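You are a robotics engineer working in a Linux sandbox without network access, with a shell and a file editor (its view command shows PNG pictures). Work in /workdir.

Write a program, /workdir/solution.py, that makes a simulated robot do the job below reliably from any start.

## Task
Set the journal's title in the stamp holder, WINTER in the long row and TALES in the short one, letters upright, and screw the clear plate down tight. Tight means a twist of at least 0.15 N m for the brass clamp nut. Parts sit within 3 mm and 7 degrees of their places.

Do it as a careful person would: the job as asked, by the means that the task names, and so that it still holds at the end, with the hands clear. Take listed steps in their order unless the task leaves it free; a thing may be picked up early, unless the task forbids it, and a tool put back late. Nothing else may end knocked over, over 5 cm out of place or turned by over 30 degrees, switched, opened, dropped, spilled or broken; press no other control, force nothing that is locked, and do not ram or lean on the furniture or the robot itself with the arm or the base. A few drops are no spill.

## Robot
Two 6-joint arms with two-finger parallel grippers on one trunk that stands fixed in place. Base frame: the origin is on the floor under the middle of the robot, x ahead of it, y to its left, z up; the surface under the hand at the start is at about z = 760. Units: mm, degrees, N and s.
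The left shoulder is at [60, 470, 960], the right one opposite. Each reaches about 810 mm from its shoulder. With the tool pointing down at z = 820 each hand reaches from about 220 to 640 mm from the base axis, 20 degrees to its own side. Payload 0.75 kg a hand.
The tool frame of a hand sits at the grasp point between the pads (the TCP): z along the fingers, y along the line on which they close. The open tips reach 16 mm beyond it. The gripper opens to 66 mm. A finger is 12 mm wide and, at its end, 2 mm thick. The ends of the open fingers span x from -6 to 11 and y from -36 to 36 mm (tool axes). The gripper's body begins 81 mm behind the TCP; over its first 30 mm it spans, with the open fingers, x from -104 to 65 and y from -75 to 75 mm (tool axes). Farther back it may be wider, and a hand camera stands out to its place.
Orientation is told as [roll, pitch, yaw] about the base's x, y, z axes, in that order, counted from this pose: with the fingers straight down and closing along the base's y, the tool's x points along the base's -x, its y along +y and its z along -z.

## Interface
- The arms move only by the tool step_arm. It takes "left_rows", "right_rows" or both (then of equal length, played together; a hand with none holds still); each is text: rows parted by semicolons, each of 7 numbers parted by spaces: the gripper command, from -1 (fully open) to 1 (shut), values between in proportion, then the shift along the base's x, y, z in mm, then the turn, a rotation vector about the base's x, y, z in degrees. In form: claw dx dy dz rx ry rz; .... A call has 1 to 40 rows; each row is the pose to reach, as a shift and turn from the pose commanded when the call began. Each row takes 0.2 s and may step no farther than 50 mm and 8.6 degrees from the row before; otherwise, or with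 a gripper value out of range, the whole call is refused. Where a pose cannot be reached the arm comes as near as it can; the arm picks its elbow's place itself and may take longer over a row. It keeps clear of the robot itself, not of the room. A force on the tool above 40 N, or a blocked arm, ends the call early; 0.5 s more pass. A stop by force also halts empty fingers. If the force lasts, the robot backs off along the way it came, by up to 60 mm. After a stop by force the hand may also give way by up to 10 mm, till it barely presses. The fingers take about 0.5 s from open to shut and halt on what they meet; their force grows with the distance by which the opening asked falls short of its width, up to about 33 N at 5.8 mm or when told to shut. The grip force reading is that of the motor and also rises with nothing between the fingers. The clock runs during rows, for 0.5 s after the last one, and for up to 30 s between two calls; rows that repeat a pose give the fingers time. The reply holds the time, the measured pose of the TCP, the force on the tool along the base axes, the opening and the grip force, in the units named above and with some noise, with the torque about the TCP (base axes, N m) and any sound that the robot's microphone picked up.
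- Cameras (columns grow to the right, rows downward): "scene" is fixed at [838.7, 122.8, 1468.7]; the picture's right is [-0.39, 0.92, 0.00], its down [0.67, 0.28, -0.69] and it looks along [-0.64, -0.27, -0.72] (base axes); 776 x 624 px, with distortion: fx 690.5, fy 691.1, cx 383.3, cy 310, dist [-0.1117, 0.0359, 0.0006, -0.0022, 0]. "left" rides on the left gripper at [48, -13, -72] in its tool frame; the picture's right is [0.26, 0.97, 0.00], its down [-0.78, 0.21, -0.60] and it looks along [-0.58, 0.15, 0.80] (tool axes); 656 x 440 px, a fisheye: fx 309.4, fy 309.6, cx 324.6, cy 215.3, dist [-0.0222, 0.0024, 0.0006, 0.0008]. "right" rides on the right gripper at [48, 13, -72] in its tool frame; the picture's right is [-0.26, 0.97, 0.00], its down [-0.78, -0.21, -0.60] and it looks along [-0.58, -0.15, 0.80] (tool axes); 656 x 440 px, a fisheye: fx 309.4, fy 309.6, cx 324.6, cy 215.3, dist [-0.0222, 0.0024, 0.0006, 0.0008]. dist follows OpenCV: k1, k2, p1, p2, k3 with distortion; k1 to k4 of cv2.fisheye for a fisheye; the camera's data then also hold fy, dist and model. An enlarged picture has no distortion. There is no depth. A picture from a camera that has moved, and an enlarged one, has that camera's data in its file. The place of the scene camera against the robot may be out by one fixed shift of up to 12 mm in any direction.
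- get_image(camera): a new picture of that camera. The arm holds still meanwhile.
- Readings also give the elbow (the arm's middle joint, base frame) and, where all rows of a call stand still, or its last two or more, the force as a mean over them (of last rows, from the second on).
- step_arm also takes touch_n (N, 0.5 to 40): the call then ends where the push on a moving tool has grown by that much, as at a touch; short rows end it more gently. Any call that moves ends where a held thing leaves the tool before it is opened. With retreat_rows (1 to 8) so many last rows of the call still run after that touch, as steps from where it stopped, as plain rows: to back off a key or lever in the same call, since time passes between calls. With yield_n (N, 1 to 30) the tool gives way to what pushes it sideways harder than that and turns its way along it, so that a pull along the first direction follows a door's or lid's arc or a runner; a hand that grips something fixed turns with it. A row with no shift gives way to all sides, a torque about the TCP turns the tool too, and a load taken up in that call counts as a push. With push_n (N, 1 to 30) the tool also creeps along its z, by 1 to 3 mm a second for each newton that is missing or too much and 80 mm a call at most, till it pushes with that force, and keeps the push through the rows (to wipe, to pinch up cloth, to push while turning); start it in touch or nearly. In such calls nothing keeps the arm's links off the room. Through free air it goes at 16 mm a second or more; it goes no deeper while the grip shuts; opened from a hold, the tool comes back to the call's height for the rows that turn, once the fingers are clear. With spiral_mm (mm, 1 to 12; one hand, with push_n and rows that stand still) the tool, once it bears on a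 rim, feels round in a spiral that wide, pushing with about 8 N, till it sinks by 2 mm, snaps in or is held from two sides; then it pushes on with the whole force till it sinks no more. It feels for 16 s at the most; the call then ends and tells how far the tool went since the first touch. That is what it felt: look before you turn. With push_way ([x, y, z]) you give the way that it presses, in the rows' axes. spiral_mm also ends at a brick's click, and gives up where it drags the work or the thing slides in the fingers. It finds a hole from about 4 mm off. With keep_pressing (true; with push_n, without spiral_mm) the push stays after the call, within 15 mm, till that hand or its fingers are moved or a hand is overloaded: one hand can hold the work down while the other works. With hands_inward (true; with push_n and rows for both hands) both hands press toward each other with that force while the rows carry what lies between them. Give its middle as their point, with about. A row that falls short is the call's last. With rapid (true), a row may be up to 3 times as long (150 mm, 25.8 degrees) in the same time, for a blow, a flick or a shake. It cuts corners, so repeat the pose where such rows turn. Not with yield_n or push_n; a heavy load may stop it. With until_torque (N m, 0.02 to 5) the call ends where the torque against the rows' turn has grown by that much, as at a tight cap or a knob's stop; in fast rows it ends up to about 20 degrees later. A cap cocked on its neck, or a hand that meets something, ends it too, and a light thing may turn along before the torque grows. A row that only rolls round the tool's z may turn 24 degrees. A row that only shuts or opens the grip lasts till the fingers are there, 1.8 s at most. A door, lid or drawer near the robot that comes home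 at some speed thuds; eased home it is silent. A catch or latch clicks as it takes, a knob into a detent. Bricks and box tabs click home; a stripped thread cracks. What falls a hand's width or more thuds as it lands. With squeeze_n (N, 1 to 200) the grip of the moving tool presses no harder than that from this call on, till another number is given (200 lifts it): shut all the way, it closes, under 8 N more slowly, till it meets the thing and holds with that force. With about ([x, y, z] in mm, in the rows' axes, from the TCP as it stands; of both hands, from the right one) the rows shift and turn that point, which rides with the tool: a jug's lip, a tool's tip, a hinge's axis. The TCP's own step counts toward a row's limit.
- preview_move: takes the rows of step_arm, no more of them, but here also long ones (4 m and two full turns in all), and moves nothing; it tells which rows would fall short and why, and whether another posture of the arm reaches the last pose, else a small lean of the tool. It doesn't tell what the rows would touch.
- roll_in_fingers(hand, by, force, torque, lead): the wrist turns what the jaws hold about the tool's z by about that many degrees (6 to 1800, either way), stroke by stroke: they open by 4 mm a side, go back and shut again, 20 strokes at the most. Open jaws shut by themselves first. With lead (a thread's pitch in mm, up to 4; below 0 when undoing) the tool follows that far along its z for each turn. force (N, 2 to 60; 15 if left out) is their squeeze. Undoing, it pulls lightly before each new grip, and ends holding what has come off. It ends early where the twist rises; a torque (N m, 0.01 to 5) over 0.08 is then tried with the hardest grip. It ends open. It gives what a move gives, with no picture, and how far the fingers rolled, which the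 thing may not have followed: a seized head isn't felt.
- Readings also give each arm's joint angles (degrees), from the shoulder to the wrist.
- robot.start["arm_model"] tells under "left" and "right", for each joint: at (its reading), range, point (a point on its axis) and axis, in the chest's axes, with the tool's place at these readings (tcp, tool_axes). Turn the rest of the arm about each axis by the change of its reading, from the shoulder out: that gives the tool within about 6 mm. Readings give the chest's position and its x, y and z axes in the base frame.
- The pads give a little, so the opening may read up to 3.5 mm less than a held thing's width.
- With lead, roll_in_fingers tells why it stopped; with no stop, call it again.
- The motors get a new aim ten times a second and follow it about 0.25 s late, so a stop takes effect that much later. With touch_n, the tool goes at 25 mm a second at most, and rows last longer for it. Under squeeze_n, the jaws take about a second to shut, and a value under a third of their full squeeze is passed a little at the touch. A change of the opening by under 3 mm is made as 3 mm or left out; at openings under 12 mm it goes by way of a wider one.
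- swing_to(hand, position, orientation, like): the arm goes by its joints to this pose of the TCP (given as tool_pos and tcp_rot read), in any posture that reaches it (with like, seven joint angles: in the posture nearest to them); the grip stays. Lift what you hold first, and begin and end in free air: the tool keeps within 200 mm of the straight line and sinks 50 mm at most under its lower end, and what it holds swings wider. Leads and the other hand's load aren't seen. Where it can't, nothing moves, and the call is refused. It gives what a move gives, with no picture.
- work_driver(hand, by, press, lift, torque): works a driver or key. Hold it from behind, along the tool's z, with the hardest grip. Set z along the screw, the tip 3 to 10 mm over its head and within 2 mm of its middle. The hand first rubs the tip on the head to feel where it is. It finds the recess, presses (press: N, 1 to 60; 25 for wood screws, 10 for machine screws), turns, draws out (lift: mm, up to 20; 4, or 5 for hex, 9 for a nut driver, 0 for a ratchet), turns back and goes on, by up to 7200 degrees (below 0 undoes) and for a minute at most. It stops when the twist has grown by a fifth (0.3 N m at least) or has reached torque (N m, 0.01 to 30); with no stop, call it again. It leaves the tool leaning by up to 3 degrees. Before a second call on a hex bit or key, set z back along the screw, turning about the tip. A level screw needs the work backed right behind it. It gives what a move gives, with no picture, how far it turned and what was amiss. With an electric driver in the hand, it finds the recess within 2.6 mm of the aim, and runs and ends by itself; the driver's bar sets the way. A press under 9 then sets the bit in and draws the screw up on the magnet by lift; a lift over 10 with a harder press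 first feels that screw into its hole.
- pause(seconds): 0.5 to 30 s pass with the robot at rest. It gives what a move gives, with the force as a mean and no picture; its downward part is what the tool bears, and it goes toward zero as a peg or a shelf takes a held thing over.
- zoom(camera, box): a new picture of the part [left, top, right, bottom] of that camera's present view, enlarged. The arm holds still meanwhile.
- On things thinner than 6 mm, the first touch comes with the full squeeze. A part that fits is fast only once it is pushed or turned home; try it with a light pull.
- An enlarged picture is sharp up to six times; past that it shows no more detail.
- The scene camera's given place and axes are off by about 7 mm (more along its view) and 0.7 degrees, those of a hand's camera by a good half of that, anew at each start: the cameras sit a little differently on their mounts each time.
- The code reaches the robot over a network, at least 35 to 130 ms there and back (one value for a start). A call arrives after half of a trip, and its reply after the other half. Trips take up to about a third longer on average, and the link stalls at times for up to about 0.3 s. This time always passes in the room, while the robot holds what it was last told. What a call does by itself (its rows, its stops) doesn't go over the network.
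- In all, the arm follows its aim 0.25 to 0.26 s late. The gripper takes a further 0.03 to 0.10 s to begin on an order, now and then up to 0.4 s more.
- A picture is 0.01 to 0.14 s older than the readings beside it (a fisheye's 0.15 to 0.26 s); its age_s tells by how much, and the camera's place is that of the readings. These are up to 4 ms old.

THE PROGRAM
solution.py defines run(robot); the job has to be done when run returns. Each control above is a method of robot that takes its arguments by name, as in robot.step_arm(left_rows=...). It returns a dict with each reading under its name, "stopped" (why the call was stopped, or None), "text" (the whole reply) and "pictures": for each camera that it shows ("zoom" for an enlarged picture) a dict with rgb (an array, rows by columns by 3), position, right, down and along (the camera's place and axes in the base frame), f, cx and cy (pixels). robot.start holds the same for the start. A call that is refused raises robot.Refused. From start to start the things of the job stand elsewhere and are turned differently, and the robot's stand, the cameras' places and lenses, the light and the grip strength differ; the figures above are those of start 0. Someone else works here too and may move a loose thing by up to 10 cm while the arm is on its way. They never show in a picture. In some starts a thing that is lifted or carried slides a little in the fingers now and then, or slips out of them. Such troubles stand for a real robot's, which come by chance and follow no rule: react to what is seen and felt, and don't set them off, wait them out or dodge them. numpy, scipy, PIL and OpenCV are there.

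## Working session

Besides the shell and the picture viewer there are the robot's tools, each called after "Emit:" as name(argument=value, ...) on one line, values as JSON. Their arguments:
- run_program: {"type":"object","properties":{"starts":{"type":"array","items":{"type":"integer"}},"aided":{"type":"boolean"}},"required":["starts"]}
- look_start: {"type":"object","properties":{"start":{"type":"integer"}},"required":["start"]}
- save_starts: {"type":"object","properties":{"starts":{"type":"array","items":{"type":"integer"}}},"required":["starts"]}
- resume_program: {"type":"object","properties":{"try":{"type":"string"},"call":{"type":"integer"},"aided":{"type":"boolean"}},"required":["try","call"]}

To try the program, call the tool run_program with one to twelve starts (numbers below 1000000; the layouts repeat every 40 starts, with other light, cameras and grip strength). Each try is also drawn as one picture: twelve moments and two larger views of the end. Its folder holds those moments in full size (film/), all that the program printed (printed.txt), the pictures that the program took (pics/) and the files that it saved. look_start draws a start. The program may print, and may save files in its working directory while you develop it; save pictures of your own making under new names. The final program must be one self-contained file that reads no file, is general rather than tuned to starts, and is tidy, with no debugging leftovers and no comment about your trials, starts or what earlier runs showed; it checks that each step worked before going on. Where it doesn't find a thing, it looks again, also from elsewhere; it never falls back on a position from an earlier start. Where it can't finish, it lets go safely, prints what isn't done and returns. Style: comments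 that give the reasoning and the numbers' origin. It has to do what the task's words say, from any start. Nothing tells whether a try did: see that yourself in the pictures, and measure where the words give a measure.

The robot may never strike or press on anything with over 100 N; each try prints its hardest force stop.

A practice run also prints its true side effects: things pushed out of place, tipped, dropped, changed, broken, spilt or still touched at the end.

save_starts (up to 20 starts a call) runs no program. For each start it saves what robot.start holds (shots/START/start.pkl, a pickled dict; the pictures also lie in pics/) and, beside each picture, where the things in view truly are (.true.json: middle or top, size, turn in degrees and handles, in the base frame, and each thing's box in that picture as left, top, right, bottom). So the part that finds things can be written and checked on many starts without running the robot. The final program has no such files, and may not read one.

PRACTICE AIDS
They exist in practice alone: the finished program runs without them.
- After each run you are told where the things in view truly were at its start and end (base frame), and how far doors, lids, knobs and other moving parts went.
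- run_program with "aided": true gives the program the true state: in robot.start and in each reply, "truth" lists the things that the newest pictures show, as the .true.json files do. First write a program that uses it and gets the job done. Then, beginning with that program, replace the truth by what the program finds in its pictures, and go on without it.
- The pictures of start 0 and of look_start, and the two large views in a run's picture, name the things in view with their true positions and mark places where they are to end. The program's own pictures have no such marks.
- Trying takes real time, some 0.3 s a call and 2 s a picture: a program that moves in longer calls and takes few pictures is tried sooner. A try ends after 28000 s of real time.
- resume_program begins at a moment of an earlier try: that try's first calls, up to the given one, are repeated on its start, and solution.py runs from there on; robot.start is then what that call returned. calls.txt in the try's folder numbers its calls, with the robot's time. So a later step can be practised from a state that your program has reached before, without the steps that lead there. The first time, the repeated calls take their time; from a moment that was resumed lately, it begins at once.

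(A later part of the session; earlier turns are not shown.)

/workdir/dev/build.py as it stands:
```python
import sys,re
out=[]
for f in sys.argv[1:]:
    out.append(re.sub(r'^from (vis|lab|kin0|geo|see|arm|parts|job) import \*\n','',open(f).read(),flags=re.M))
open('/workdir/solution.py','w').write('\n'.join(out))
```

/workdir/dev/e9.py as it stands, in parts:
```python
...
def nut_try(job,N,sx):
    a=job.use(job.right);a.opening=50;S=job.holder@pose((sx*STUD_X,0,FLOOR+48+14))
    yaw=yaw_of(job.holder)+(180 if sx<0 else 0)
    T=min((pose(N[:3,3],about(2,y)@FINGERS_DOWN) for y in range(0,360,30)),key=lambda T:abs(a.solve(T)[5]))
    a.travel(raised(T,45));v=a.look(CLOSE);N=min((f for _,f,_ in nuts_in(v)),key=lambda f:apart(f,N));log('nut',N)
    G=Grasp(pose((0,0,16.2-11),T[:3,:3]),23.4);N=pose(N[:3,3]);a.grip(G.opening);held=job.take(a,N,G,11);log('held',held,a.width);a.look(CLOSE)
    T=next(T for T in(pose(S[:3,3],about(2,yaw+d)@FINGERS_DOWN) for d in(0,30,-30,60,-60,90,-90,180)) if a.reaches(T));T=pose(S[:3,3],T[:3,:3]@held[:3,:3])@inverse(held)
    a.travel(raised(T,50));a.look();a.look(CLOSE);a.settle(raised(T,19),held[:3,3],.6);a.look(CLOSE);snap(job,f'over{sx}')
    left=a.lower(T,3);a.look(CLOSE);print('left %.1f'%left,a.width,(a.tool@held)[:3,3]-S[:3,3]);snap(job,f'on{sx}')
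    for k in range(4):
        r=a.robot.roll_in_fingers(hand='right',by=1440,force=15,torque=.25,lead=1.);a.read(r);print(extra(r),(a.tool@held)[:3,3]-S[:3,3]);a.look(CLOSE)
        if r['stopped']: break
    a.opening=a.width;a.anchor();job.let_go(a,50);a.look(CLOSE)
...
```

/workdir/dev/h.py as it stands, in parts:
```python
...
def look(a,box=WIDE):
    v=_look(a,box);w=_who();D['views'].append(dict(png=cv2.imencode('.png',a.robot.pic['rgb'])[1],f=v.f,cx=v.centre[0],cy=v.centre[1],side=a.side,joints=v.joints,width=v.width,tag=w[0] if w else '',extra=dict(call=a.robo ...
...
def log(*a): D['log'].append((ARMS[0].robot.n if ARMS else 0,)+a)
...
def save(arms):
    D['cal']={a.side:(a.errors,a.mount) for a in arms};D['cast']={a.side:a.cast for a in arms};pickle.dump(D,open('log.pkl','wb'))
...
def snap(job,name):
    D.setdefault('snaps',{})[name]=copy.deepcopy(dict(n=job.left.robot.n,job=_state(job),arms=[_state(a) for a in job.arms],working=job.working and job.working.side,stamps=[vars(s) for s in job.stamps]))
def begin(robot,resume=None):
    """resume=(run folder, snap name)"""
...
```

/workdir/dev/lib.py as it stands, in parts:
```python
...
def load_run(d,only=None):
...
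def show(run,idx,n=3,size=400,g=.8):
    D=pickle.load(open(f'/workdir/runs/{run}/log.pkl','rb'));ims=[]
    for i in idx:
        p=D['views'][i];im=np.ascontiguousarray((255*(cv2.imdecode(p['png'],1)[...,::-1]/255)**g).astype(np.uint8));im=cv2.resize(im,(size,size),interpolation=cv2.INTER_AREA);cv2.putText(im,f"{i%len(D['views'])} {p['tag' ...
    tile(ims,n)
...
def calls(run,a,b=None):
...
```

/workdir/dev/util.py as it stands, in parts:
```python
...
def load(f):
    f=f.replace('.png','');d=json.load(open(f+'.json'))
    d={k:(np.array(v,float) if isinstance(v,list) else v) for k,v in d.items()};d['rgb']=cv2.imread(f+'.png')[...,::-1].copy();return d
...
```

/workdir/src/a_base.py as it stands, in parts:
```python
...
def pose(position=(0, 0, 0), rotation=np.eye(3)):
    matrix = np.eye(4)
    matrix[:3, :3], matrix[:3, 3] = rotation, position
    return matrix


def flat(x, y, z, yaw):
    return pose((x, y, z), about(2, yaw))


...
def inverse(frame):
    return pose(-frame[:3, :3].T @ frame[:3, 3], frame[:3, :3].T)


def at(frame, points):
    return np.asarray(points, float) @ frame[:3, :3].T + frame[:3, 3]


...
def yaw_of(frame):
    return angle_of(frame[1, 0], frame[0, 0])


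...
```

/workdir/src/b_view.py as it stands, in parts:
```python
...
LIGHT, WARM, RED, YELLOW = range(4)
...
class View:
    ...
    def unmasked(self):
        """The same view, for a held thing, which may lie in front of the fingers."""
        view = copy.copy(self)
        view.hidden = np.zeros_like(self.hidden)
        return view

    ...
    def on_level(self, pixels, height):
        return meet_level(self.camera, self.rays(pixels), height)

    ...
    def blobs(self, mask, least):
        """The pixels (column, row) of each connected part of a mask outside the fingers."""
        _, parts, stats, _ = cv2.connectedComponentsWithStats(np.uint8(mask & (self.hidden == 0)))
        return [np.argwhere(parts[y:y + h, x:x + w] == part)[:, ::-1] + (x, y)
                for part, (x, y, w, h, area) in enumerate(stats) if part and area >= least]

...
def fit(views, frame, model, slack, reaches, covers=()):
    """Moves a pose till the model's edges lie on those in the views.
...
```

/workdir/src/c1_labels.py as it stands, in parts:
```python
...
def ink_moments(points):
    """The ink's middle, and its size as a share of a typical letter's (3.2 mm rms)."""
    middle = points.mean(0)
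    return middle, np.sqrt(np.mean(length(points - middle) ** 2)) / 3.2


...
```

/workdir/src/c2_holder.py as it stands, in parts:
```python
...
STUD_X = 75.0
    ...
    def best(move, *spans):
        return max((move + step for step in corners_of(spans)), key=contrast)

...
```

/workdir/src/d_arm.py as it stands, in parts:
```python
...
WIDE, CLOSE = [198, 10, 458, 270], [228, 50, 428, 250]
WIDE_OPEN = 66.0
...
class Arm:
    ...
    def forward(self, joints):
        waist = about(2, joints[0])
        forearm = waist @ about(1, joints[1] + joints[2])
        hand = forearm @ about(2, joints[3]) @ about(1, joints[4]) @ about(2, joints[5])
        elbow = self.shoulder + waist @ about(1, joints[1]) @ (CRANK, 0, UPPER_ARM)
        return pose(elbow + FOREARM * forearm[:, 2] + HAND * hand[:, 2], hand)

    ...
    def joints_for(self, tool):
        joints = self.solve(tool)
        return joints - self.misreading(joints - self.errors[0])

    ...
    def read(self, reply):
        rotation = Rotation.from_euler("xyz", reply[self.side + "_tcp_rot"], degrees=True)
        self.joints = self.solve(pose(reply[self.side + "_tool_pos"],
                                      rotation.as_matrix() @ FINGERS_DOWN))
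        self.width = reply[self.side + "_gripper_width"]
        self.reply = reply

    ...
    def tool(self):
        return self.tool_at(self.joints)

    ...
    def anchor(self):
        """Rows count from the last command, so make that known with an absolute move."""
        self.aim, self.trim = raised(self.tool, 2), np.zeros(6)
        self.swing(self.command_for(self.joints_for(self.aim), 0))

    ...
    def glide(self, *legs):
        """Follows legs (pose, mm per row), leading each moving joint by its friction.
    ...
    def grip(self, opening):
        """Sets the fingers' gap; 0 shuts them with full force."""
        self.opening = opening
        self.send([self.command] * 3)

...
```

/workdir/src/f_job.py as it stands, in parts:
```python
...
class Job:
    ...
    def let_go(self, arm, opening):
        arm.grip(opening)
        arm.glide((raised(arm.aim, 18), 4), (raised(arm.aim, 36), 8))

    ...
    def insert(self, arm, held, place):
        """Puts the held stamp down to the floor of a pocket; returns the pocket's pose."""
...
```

Emit:
resume_program(try="runs/017_start4", call=543)

```text
start 4: the program ran to its end; ended at 1366 s after 91 calls; force stops 0; side effects: title holder tipped; title plate is still touched; picture: runs/019_start4/film.png
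truly, at the start (base frame, mm): letter a stamp middle [416.0, 53.0, 787.0], turned -90.0 degrees; letter e stamp middle [500.0, -23.0, 781.0], turned 79.0 degrees; letter e stamp middle [416.0, -49.0, 787.0], turned -90.0 degrees; letter i stamp middle [446.0, 48.0, 781.0], turned -18.0 degrees; letter l stamp middle [370.0, 19.0, 787.0], turned -90.0 degrees; letter n stamp middle [370.0, -15.0, 787.0], turned -90.0 degrees; letter r stamp middle [324.0, 53.0, 787.0], turned -90.0 degrees; letter s stamp middle [324.0, 19.0, 787.0], turned -90.0 degrees; letter t stamp middle [324.0, -15.0, 787.0], turned -90.0 degrees; letter t stamp middle [324.0, -49.0, 787.0], turned -90.0 degrees; letter w stamp middle [324.0, -83.0, 787.0], turned -90.0 degrees; clear clamp plate middle [388.0, -475.0, 779.0], turned -90.0 degrees; brass clamp nut middle [476.0, -443.0, 767.0], turned 152.0 degrees; brass clamp nut middle [306.0, -471.0, 775.0], turned -111.0 degrees; letter d stamp middle [416.0, 19.0, 787.0], turned -90.0 degrees; letter o stamp middle [370.0, -49.0, 787.0], turned -90.0 degrees
truly, at the end (base frame, mm): letter a stamp middle [297.0, -377.0, 871.0], turned 1.0 degrees; letter e stamp middle [319.0, -341.0, 834.0], turned 1.0 degrees; letter e stamp middle [315.0, -377.0, 841.0], turned 1.0 degrees; letter i stamp middle [293.0, -342.0, 879.0], turned 1.0 degrees; letter l stamp middle [306.0, -377.0, 856.0], turned 1.0 degrees; letter n stamp middle [302.0, -341.0, 864.0], turned 1.0 degrees; letter r stamp middle [328.0, -340.0, 819.0], turned 1.0 degrees; letter s stamp middle [323.0, -377.0, 827.0], turned 1.0 degrees; letter t stamp middle [289.0, -378.0, 886.0], turned 1.0 degrees; letter t stamp middle [311.0, -341.0, 849.0], turned 1.0 degrees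; letter w stamp middle [285.0, -342.0, 894.0], turned 1.0 degrees; clear clamp plate middle [329.0, -360.0, 871.0], turned -179.0 degrees; brass clamp nut middle [374.0, -359.0, 808.0], turned 101.0 degrees; brass clamp nut middle [302.0, -360.0, 942.0], turned 171.0 degrees; stamp holder middle [309.0, -359.0, 859.0], turned 1.0 degrees; small parts board middle [348.0, -502.0, 768.0], turned -86.0 degrees
left 6.9 22.0 [0.66 1.35 6.97]
['time: 1047.2', 'right_tool_pos: [438.8, -319.5, 841.1]', 'right_ft_force: [3.0, 0.9, -0.4]', 'right_mean force: [3.24, 1.16, 0.57]', 'right_torque: [0.02, 0.09, 0.0]', 'right_gripper_width: 35.3', 'right_finger_force: 0.1', 'fingers rolled: 940.0', 'strokes: 6'] [-0.71 -1.51  4.88]
['time: 1119.9', 'right_tool_pos: [437.3, -320.0, 844.7]', 'right_ft_force: [5.9, 2.1, -0.1]', 'right_mean force: [5.09, 1.63, 0.57]', 'right_torque: [-0.1, 0.17, 0.02]', 'right_gripper_width: 65.9', 'right_finger_force: 0.0', 'fingers rolled: 540.0', 'strokes: 4'] [-2.23 -2.02  8.46]
['time: 1180.4', 'right_tool_pos: [442.0, -316.4, 847.3]', 'right_ft_force: [-2.2, -1.7, 1.8]', 'right_mean force: [-2.76, -1.32, 1.05]', 'right_torque: [0.11, -0.08, -0.01]', 'right_gripper_width: 0.0', 'right_finger_force: 25.7', 'fingers rolled: 319.0', 'strokes: 3', 'stopped: the grip shut on nothing'] [ 2.33  1.6  11.04]
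left 6.2 21.9 [0.37 0.14 6.44]
['time: 1296.1', 'right_tool_pos: [440.3, -167.2, 821.7]', 'right_ft_force: [-1.2, -1.2, 2.1]', 'right_mean force: [-0.69, -0.79, 2.26]', 'right_torque: [0.02, -0.05, 0.02]', 'right_gripper_width: 65.9', 'right_finger_force: 0.1', 'fingers rolled: 258.0', 'strokes: 5'] [ -0.29   1.16 -15.58]
['time: 1352.9', 'right_tool_pos: [443.2, -164.1, 820.7]', 'right_ft_force: [-5.1, -5.1, 0.4]', 'right_mean force: [-4.24, -2.9, 0.01]', 'right_torque: [0.16, -0.2, -0.04]', 'right_gripper_width: 65.7', 'right_finger_force: 0.0', 'fingers rolled: 28.0', 'strokes: 2', 'stopped: the twist at the wrist rose to the torque asked for'] [  3.04   4.13 -16.58]
```

View /workdir/runs/019_start4/film.png

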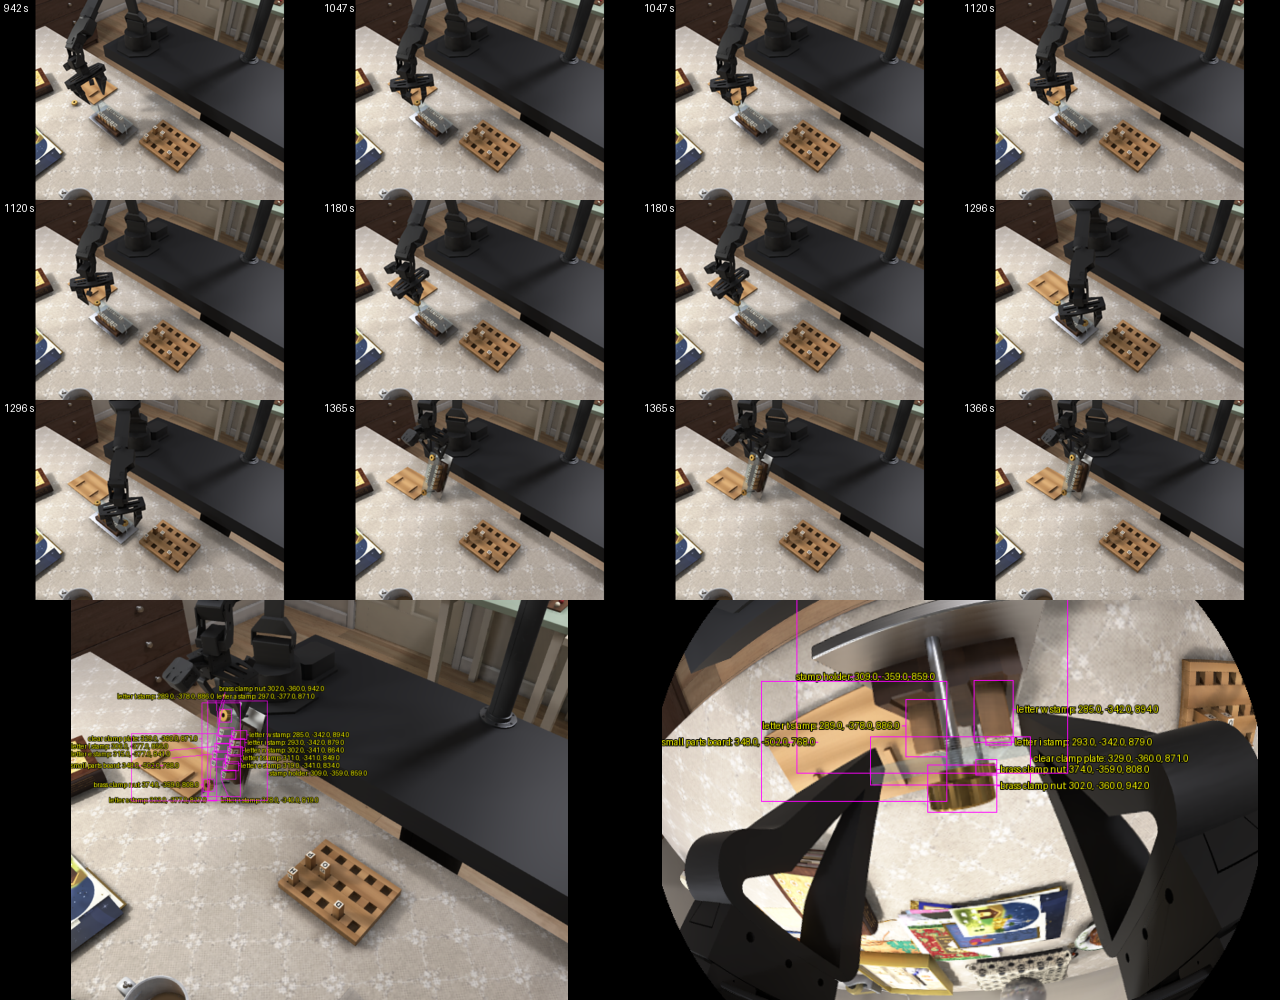

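```bash
cd /workdir/dev; python3 - <<'E'
from lib import *
D=pickle.load(open('/workdir/runs/019_start4/log.pkl','rb'));print(len(D['views']))
show('019_start4',range(len(D['views'])),7,260)
for c in D['calls']:
    if c[1]=='roll_in_fingers': print(c[0],c[3][-700:].replace('\n',' | '))
E
cat ../runs/019_start4/printed.txt | tail -5 | cut -c1-300; ls ../runs/019_start4/ ../runs/019_start4/film
```

```text
19
576 eft_ft_force: [-0.3, 0.7, 0.3] | left_mean force: [0.31, 0.07, -0.35] | left_torque: [0.0, 0.0, 0.01] | left_gripper_width: 22.8 | left_finger_force: 0.1 | left_joint angles: [23.7, -15.0, 0.0, 125.8, 1.0, 71.5, 21.2] | left_elbow: [42.0, 478.0, 1265.2] | right_tool_pos: [438.8, -319.5, 841.1] | right_tcp_rot: [-1.6, -0.7, -130.1] | right_ft_force: [3.0, 0.9, -0.4] | right_mean force: [3.24, 1.16, 0.57] | right_torque: [0.02, 0.09, 0.0] | right_gripper_width: 35.3 | right_finger_force: 0.1 | right_joint angles: [21.1, 22.2, 0.0, 103.4, 1.3, 55.8, 150.4] | right_elbow: [216.8, -409.1, 1215.1] | chest position: [-0.1, 0.0, 959.9] | chest axes: [[1.0, 0.0, 0.0], [0.0, 1.0, 0.0], [0.0, 0.0, 1.0]] | fingers rolled: 940.0 | strokes: 6
579 _ft_force: [0.5, 0.5, -0.4] | left_mean force: [0.09, -0.14, 0.12] | left_torque: [0.02, 0.0, -0.03] | left_gripper_width: 22.8 | left_finger_force: 0.0 | left_joint angles: [23.7, -15.0, 0.0, 125.8, 1.0, 71.5, 21.2] | left_elbow: [42.0, 478.0, 1265.2] | right_tool_pos: [437.3, -320.0, 844.7] | right_tcp_rot: [-2.0, -0.1, -128.0] | right_ft_force: [5.9, 2.1, -0.1] | right_mean force: [5.09, 1.63, 0.57] | right_torque: [-0.1, 0.17, 0.02] | right_gripper_width: 65.9 | right_finger_force: 0.0 | right_joint angles: [20.9, 21.4, 0.0, 103.9, 2.0, 55.8, 147.7] | right_elbow: [214.1, -411.2, 1218.1] | chest position: [-0.1, 0.0, 959.9] | chest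 axes: [[1.0, 0.0, 0.0], [0.0, 1.0, 0.0], [0.0, 0.0, 1.0]] | fingers rolled: 540.0 | strokes: 4
582 rce: [-0.09, 0.07, -0.02] | left_torque: [0.02, -0.04, -0.04] | left_gripper_width: 22.8 | left_finger_force: 0.0 | left_joint angles: [23.7, -15.0, 0.0, 125.8, 1.0, 71.5, 21.2] | left_elbow: [42.0, 478.0, 1265.2] | right_tool_pos: [442.0, -316.4, 847.3] | right_tcp_rot: [-1.5, 1.4, -86.1] | right_ft_force: [-2.2, -1.7, 1.8] | right_mean force: [-2.76, -1.32, 1.05] | right_torque: [0.11, -0.08, -0.01] | right_gripper_width: 0.0 | right_finger_force: 25.7 | right_joint angles: [21.0, 21.9, 0.0, 102.3, 2.2, 56.8, 105.8] | right_elbow: [216.0, -409.9, 1216.2] | chest position: [-0.1, 0.0, 959.9] | chest axes: [[1.0, 0.0, 0.0], [0.0, 1.0, 0.0], [0.0, 0.0, 1.0]] | fingers rolled: 319.0 | strokes: 3 | stopped: the grip shut on nothing
623 orce: [-0.9, 0.3, -1.1] | left_mean force: [0.12, 0.03, -0.1] | left_torque: [0.02, -0.01, -0.02] | left_gripper_width: 22.8 | left_finger_force: 0.0 | left_joint angles: [23.7, -15.0, 0.0, 125.8, 1.0, 71.5, 21.2] | left_elbow: [42.0, 478.0, 1265.2] | right_tool_pos: [440.3, -167.2, 821.7] | right_tcp_rot: [-1.9, -0.7, -125.5] | right_ft_force: [-1.2, -1.2, 2.1] | right_mean force: [-0.69, -0.79, 2.26] | right_torque: [0.02, -0.05, 0.02] | right_gripper_width: 65.9 | right_finger_force: 0.1 | right_joint angles: [37.8, 36.7, 0.0, 82.0, 1.8, 62.6, 162.5] | right_elbow: [239.1, -331.0, 1165.0] | chest position: [-0.1, 0.0, 959.9] | chest axes: [[1.0, 0.0, 0.0], [0.0, 1.0, 0.0], [0.0, 0.0, 1.0]] | fingers rolled: 258.0 | strokes: 5
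626 14] | left_torque: [0.01, -0.01, 0.02] | left_gripper_width: 22.8 | left_finger_force: 0.0 | left_joint angles: [23.7, -15.0, 0.0, 125.8, 1.0, 71.5, 21.2] | left_elbow: [42.0, 478.0, 1265.2] | right_tool_pos: [443.2, -164.1, 820.7] | right_tcp_rot: [-1.8, 0.3, -97.0] | right_ft_force: [-5.1, -5.1, 0.4] | right_mean force: [-4.24, -2.9, 0.01] | right_torque: [0.16, -0.2, -0.04] | right_gripper_width: 65.7 | right_finger_force: 0.0 | right_joint angles: [38.0, 37.4, 0.0, 80.9, 1.7, 62.7, 134.1] | right_elbow: [241.1, -329.0, 1162.0] | chest position: [-0.1, 0.0, 959.9] | chest axes: [[1.0, 0.0, 0.0], [0.0, 1.0, 0.0], [0.0, 0.0, 1.0]] | fingers rolled: 28.0 | strokes: 2 | stopped: the twist at the wrist rose to the torque asked for
['time: 1119.9', 'right_tool_pos: [437.3, -320.0, 844.7]', 'right_ft_force: [5.9, 2.1, -0.1]', 'right_mean force: [5.09, 1.63, 0.57]', 'right_torque: [-0.1, 0.17, 0.02]', 'right_gripper_width: 65.9', 'right_finger_force: 0.0', 'fingers rolled: 540.0', 'strokes: 4'] [-2.23 -2.02  8.46]
['time: 1180.4', 'right_tool_pos: [442.0, -316.4, 847.3]', 'right_ft_force: [-2.2, -1.7, 1.8]', 'right_mean force: [-2.76, -1.32, 1.05]', 'right_torque: [0.11, -0.08, -0.01]', 'right_gripper_width: 0.0', 'right_finger_force: 25.7', 'fingers rolled: 319.0', 'strokes: 3', 'stopped: the grip shut on no
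left 6.2 21.9 [0.37 0.14 6.44]
['time: 1296.1', 'right_tool_pos: [440.3, -167.2, 821.7]', 'right_ft_force: [-1.2, -1.2, 2.1]', 'right_mean force: [-0.69, -0.79, 2.26]', 'right_torque: [0.02, -0.05, 0.02]', 'right_gripper_width: 65.9', 'right_finger_force: 0.1', 'fingers rolled: 258.0', 'strokes: 5'] [ -0.29   1.16 -15.58]
['time: 1352.9', 'right_tool_pos: [443.2, -164.1, 820.7]', 'right_ft_force: [-5.1, -5.1, 0.4]', 'right_mean force: [-4.24, -2.9, 0.01]', 'right_torque: [0.16, -0.2, -0.04]', 'right_gripper_width: 65.7', 'right_finger_force: 0.0', 'fingers rolled: 28.0', 'strokes: 2', 'stopped: the twist at the wrist
../runs/019_start4/:
calls.txt
film
film.png
log.pkl
pics
printed.txt
solution.py

../runs/019_start4/film:
00_942s.png
01_1047s.png
02_1047s.png
03_1120s.png
04_1120s.png
05_1180s.png
06_1180s.png
07_1296s.png
08_1296s.png
09_1365s.png
10_1365s.png
11_1366s.png
```

View /workdir/dev/p.png

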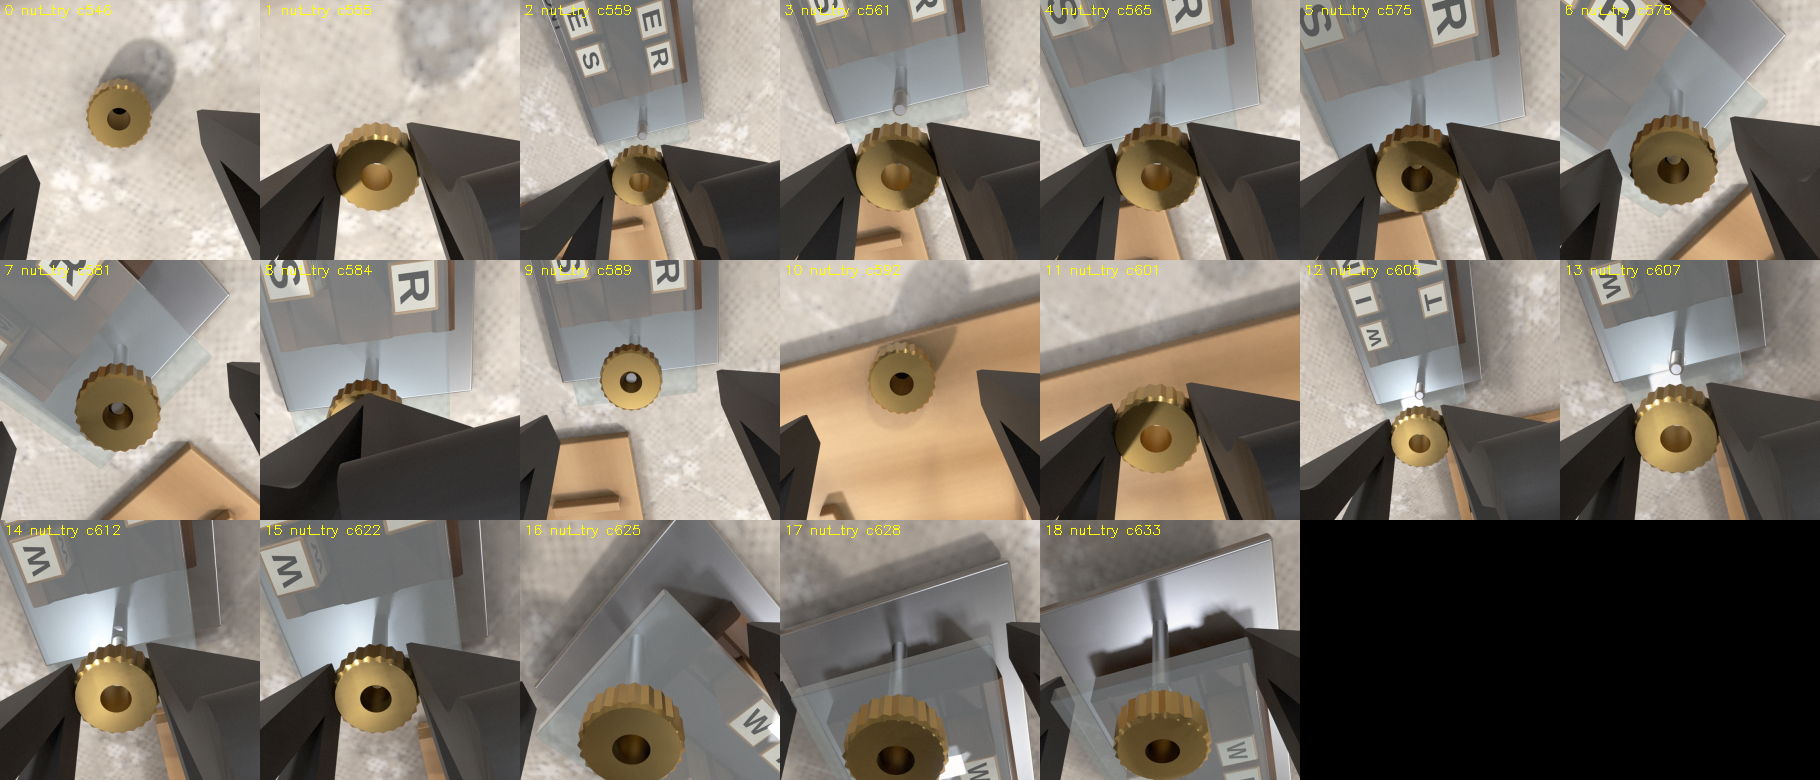

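```bash
cd /workdir/dev; python3 - <<'E'
from lib import *
D,A,V=load_run('019_start4')
S=pickle.load(open('/workdir/runs/017_start4/log.pkl','rb'))['snaps']['end'];H=S['job']['holder'];print(H[:3,3],yaw_of(H))
for v in V:
    u=v.unmasked();best=None
    y=cv2.GaussianBlur(v.channels[YELLOW],(0,0),3)-v.arm.cast[YELLOW]
    B=u.blobs(y>.2,500)
    if not B: continue
    b=max(B,key=len)
    for z in(-5,5,15,25,40,55):
        m,s=ink_moments(v.on_level(b,v.tool[2,3]-z))
        f,sh,n=fit([u],pose(m),nut_edges,(6,6,8,.1,.1,.1),(4,2,1,.6))
        if best is None or n>best[2]: best=f,sh,n
    f,sh,n=best
    print(v.index,'tool',v.tool[:3,3],'nut',f[:3,3],'hold',at(inverse(H),f[:3,3]),'in tool',at(inverse(v.tool),f[:3,3]),round(sh,2),n,v.width)
E
python3 - <<'E'
import sys;sys.path.insert(0,'/workdir/dev')
from lib import *
calls('019_start4',562,582)
E
```

```text
[ 446.57 -243.33  759.8 ] -90.10775314646035
0 tool [ 481.53 -445.44  821.79] nut [ 480.91 -444.99  775.68] hold [201.59  34.72  15.88] in tool [ 0.8   0.44 46.1 ] 0.82 59 50.0
1 tool [ 482.07 -445.17  802.9 ] nut [ 484.46 -445.4   793.72] hold [202.    38.27  33.91] in tool [-2.37 -0.21  9.18] 0.62 45 22.2
2 tool [ 446.28 -318.11  885.36] nut [ 446.55 -318.81  878.81] hold [ 75.49   0.12 119.01] in tool [-0.69  0.26  6.55] 0.68 49 22.2
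3 tool [ 446.28 -318.11  885.46] nut [ 446.74 -318.38  879.72] hold [ 75.05   0.31 119.92] in tool [-0.25  0.45  5.74] 0.58 42 22.2
4 tool [ 446.82 -318.81  854.05] nut [ 446.8  -320.39  846.13] hold [77.06  0.38 86.32] in tool [-1.57 -0.03  7.93] 0.62 45 22.2
5 tool [ 447.05 -317.2   842.31] nut [ 447.39 -318.24  835.88] hold [74.91  0.96 76.08] in tool [-1.07  0.3   6.42] 0.71 51 22.0
6 tool [ 445.56 -319.97  840.22] nut [ 446.58 -318.7   833.57] hold [75.38  0.16 73.76] in tool [ 1.62 -0.    6.65] 0.75 54 35.3
7 tool [ 443.85 -320.55  843.7 ] nut [ 446.67 -319.02  831.88] hold [75.69  0.24 72.08] in tool [ 2.76  1.41 11.85] 0.75 54 65.9
8 tool [ 448.74 -316.88  846.27] nut [ 436.   -322.83  795.82] hold [ 79.53 -10.42  36.02] in tool [ -4.89 -13.76  50.3 ] 0.22 16 0.0
9 tool [ 448.63 -317.64  883.77] nut [ 445.74 -319.06  832.46] hold [75.74 -0.69 72.66] in tool [-1.48 -3.39 51.27] 0.92 66 50.0
10 tool [ 312.4  -474.23  825.16] nut [ 312.38 -472.82  782.43] hold [ 229.75 -133.76   22.64] in tool [ 0.03  1.35 42.73] 0.83 60 50.0
11 tool [ 312.69 -473.03  810.06] nut [ 313.59 -472.97  804.04] hold [ 229.89 -132.55   44.24] in tool [-0.92  0.05  6.02] 0.78 56 21.9
12 tool [ 445.71 -168.21  886.66] nut [ 445.61 -167.44  880.84] hold [-75.89  -1.1  121.04] in tool [-0.77  0.09  5.82] 0.83 60 21.9
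13 tool [ 445.71 -168.21  886.76] nut [ 445.62 -167.33  880.8 ] hold [-76.    -1.09 121.  ] in tool [-0.88  0.08  5.96] 0.75 54 21.9
14 tool [ 446.83 -168.75  855.62] nut [ 446.69 -168.07  850.04] hold [-75.25  -0.02  90.24] in tool [-0.66  0.15  5.59] 0.76 55 21.9
15 tool [ 447.04 -169.09  842.36] nut [ 447.03 -168.19  836.36] hold [-75.14   0.32  76.57] in tool [-0.89  0.05  6.  ] 0.71 51 21.9
16 tool [ 446.79 -166.44  820.15] nut [ 445.5  -167.47  835.54] hold [-75.85  -1.21  75.75] in tool [ -1.46  -0.53 -15.4 ] 0.8 52 65.9
17 tool [ 449.88 -163.33  819.35] nut [ 447.28 -170.2   820.28] hold [-73.13   0.58  60.49] in tool [-7.04 -2.05 -0.99] 0.22 16 65.7
18 tool [ 448.1  -170.19  844.18] nut [ 448.37 -176.29  846.4 ] hold [-67.04   1.68  86.6 ] in tool [-6.1   0.66 -2.14] 0.21 15 53.6
562 step 975.4 glide/settle/nut_try l [300.2 361.3 960.7] d[ 0.2 -0.6  0.7] rot0.1 w22.8 F[0.7, -0.5, 0.0] r [ 444.8 -318.7  854.4] d[-1.6 -0.2  0.1] rot0.2 w22.2 F[-3.9, -1.0, -2.6] 
563 step 977.4 glide/settle/nut_try r [ 446.8 -318.8  854. ] d[ 0.4 -0.3 -0.4] rot0.2 w22.2 F[4.0, 1.1, -0.6] 
565 zoom  nut_try 
566 step 979.7 glide/lower/nut_try r [ 447.1 -318.7  851.6] d[ 0.7 -0.2  0.2] rot0.2 w22.2 F[-0.6, -0.7, -2.3] 
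567 step 980.8 glide/lower/nut_try r [ 446.7 -319.1  848.8] d[ 0.3 -0.5  0.4] rot0.3 w22.2 F[-4.0, -1.3, -2.3] 
568 step 982.0 glide/lower/nut_try r [ 446.9 -318.1  846.2] d[0.4 0.5 0.8] rot0.3 w22.2 F[-1.5, -0.6, -0.2] 
569 step 983.1 glide/lower/nut_try r [ 446.6 -317.6  842.7] d[0.1 0.9 0.4] rot0.4 w22.2 F[-3.7, -1.9, -2.2] 
570 step 984.3 glide/lower/nut_try r [ 447.2 -317.4  842.6] d[0.7 1.1 3.3] rot0.4 w22.0 F[-2.9, -0.7, 6.3] 
571 step 985.4 glide/lower/nut_try r [ 447.2 -317.2  842.3] d[0.8 1.3 6. ] rot0.7 w22.0 F[-3.3, -1.2, 10.3] 
572 step 986.6 glide/lower/nut_try 
573 step 987.3 lower/nut_try r [ 447.1 -317.2  842.3] d[0.7 1.3 0.6] rot0.5 w22.0 F[-0.5, 0.7, 1.9] 
575 zoom  nut_try 
576 roll 1047.2 nut_try r [ 445.6 -320.   840.2] d[-0.9 -1.4 -1.5] rot37.1 w35.3 F[3.0, 0.9, -0.4] 
578 zoom  nut_try 
579 roll 1119.9 nut_try r [ 444.1 -320.6  843.8] d[-2.4 -2.   2.1] rot35.0 w65.9 F[5.9, 2.1, -0.1] 
581 zoom  nut_try 
582 roll 1180.4 nut_try r [ 448.7 -317.   846.4] d[2.3 1.5 4.7] rot6.8 w0.0 F[-2.2, -1.7, 1.8] the grip shut on nothing
```

```bash
cd /workdir/dev; grep -n "roll_in" ../runs/019_start4/calls.txt | cut -c1-200; head -3 ../runs/019_start4/calls.txt | cut -c1-200; python3 - <<'E'
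import pickle
D=pickle.load(open('/workdir/runs/019_start4/log.pkl','rb'));print({k:v['n'] for k,v in D['snaps'].items()});print(D['start']['arm_model']['right']['range'])
E
```

```text
576:576 1047.2 s roll_in_fingers
579:579 1119.9 s roll_in_fingers
582:582 1180.4 s roll_in_fingers
623:623 1296.1 s roll_in_fingers
626:626 1352.9 s roll_in_fingers
1 0.8 s swing_to
2 4.5 s step_arm
3 5.3 s swing_to
{'over1': 565, 'on1': 575, 'over-1': 612, 'on-1': 622}
[[-175.0, 175.0], [-104.0, 70.0], [0.0, 0.0], [2.0, 178.0], [-175.0, 175.0], [-105.0, 126.0], [-175.0, 175.0]]
```

```bash
cd /workdir/dev; cat > e10.py <<'E'
def twist(a,to,step,**o):
    """roll only the last joint"""
    c=a.command.copy();n=int(abs(to-c[5])/step)+1
    axis=a.forward(c)[:3,2];g=1-2*a.opening/WIDE_OPEN
    rows=';'.join(f"{g:.3f} 0 0 0 "+' '.join(f'{x:.3f}' for x in axis*(to-c[5])*k/n) for k in range(1,n+1))
    a.read(a.robot.step_arm(right_rows=rows,**o));c[5]=to;a.command=c
    q=a.joints_for(a.aim);a.aim=a.aim@flat(0,0,0,to-q[5])
    return a.reply['stopped']
def seen(a,job):
    v=a.look(CLOSE);f,sh,n=fit([v.unmasked()],pose((S[0],S[1],v.tool[2,3]-7)),nut_edges,(3,3,6,.1,.1,.1),(3,2,1,.6));return at(inverse(job.holder),f[:3,3]),at(inverse(v.tool),f[:3,3]),round(sh,2)
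def run(robot):
    global S
    job=begin(robot,('019_start4','on1'));a=job.right;S=at(job.holder,(STUD_X,0,0));done=False
    try:
        for stroke in range(10):
            q=a.command[5]
            while q<159:
                slow=stroke>=5
                q=min(160,q+(20 if slow else 80));st=twist(a,q,3 if slow else 8,until_torque=.3)
                log('t',stroke,q,a.joints[5]-q,a.reply['right_torque'],a.reply['right_ft_force'],at(inverse(job.holder),a.tool[:3,3]),a.width,st)
                if st or abs(a.reply['right_torque'][2])>.35: print(stroke,q,st,a.reply['text'][-200:]);done=True;break
            if done: break
            a.grip(34);log('seen',*seen(a,job));snap(job,f's{stroke}')
            twist(a,0,20);twist(a,-160,20)
            T=a.aim.copy();T[:2,3]=S[:2];T[2,3]-=.85;a.glide((T,4));a.grip(0)
        snap(job,'tight')
        for k in range(3):
            a.read(a.robot.pause(seconds=.5));log('p',a.joints[5],a.reply['right_torque'])
        a.opening=34;a.read(a.robot.step_arm(right_rows=';'.join([f'{1-2*34/66:.3f} 0 0 0 0 0 0']*3)));log('o',a.joints[5],a.reply['right_torque'])
        a.anchor();log('seen',*seen(a,job));job.let_go(a,40);a.look(CLOSE)
    except Exception: print(job.left.robot.n,traceback.format_exc()[-300:])
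    save(job.arms)
E
python3 build.py ../src/*.py h.py e10.py
```

```text
(no output)
```

Emit:
resume_program(try="runs/019_start4", call=575)

```text
start 4: the program ran to its end; ended at 1299 s after 178 calls; force stops 0; side effects: none; picture: runs/020_start4/film.png
truly, at the start (base frame, mm): letter a stamp middle [416.0, 53.0, 787.0], turned -90.0 degrees; letter e stamp middle [500.0, -23.0, 781.0], turned 79.0 degrees; letter e stamp middle [416.0, -49.0, 787.0], turned -90.0 degrees; letter i stamp middle [446.0, 48.0, 781.0], turned -18.0 degrees; letter l stamp middle [370.0, 19.0, 787.0], turned -90.0 degrees; letter n stamp middle [370.0, -15.0, 787.0], turned -90.0 degrees; letter r stamp middle [324.0, 53.0, 787.0], turned -90.0 degrees; letter s stamp middle [324.0, 19.0, 787.0], turned -90.0 degrees; letter t stamp middle [324.0, -15.0, 787.0], turned -90.0 degrees; letter t stamp middle [324.0, -49.0, 787.0], turned -90.0 degrees; letter w stamp middle [324.0, -83.0, 787.0], turned -90.0 degrees; clear clamp plate middle [388.0, -475.0, 779.0], turned -90.0 degrees; brass clamp nut middle [476.0, -443.0, 767.0], turned 152.0 degrees; brass clamp nut middle [306.0, -471.0, 775.0], turned -111.0 degrees; letter d stamp middle [416.0, 19.0, 787.0], turned -90.0 degrees; letter o stamp middle [370.0, -49.0, 787.0], turned -90.0 degrees
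truly, at the end (base frame, mm): letter a stamp middle [421.0, -224.0, 789.0], turned -92.0 degrees; letter e stamp middle [456.0, -268.0, 789.0], turned -92.0 degrees; letter e stamp middle [420.0, -258.0, 789.0], turned -91.0 degrees; letter i stamp middle [457.0, -216.0, 789.0], turned -92.0 degrees; letter l stamp middle [421.0, -241.0, 789.0], turned -92.0 degrees; letter n stamp middle [457.0, -234.0, 789.0], turned -92.0 degrees; letter r stamp middle [455.0, -285.0, 789.0], turned -92.0 degrees; letter s stamp middle [419.0, -275.0, 789.0], turned -92.0 degrees; letter t stamp middle [422.0, -207.0, 789.0], turned -92.0 degrees; letter t stamp middle [457.0, -250.0, 789.0], turned -92.0 degrees; letter w stamp middle [458.0, -199.0, 789.0], turned -92.0 degrees; clear clamp plate middle [439.0, -242.0, 816.0], turned 88.0 degrees; brass clamp nut middle [436.0, -317.0, 821.0], turned -138.0 degrees; brass clamp nut middle [306.0, -471.0, 775.0], turned -111.0 degrees; stamp holder middle [439.0, -241.0, 793.0], turned -92.0 degrees; small parts board middle [360.0, -475.0, 768.0], turned -90.0 degrees
```

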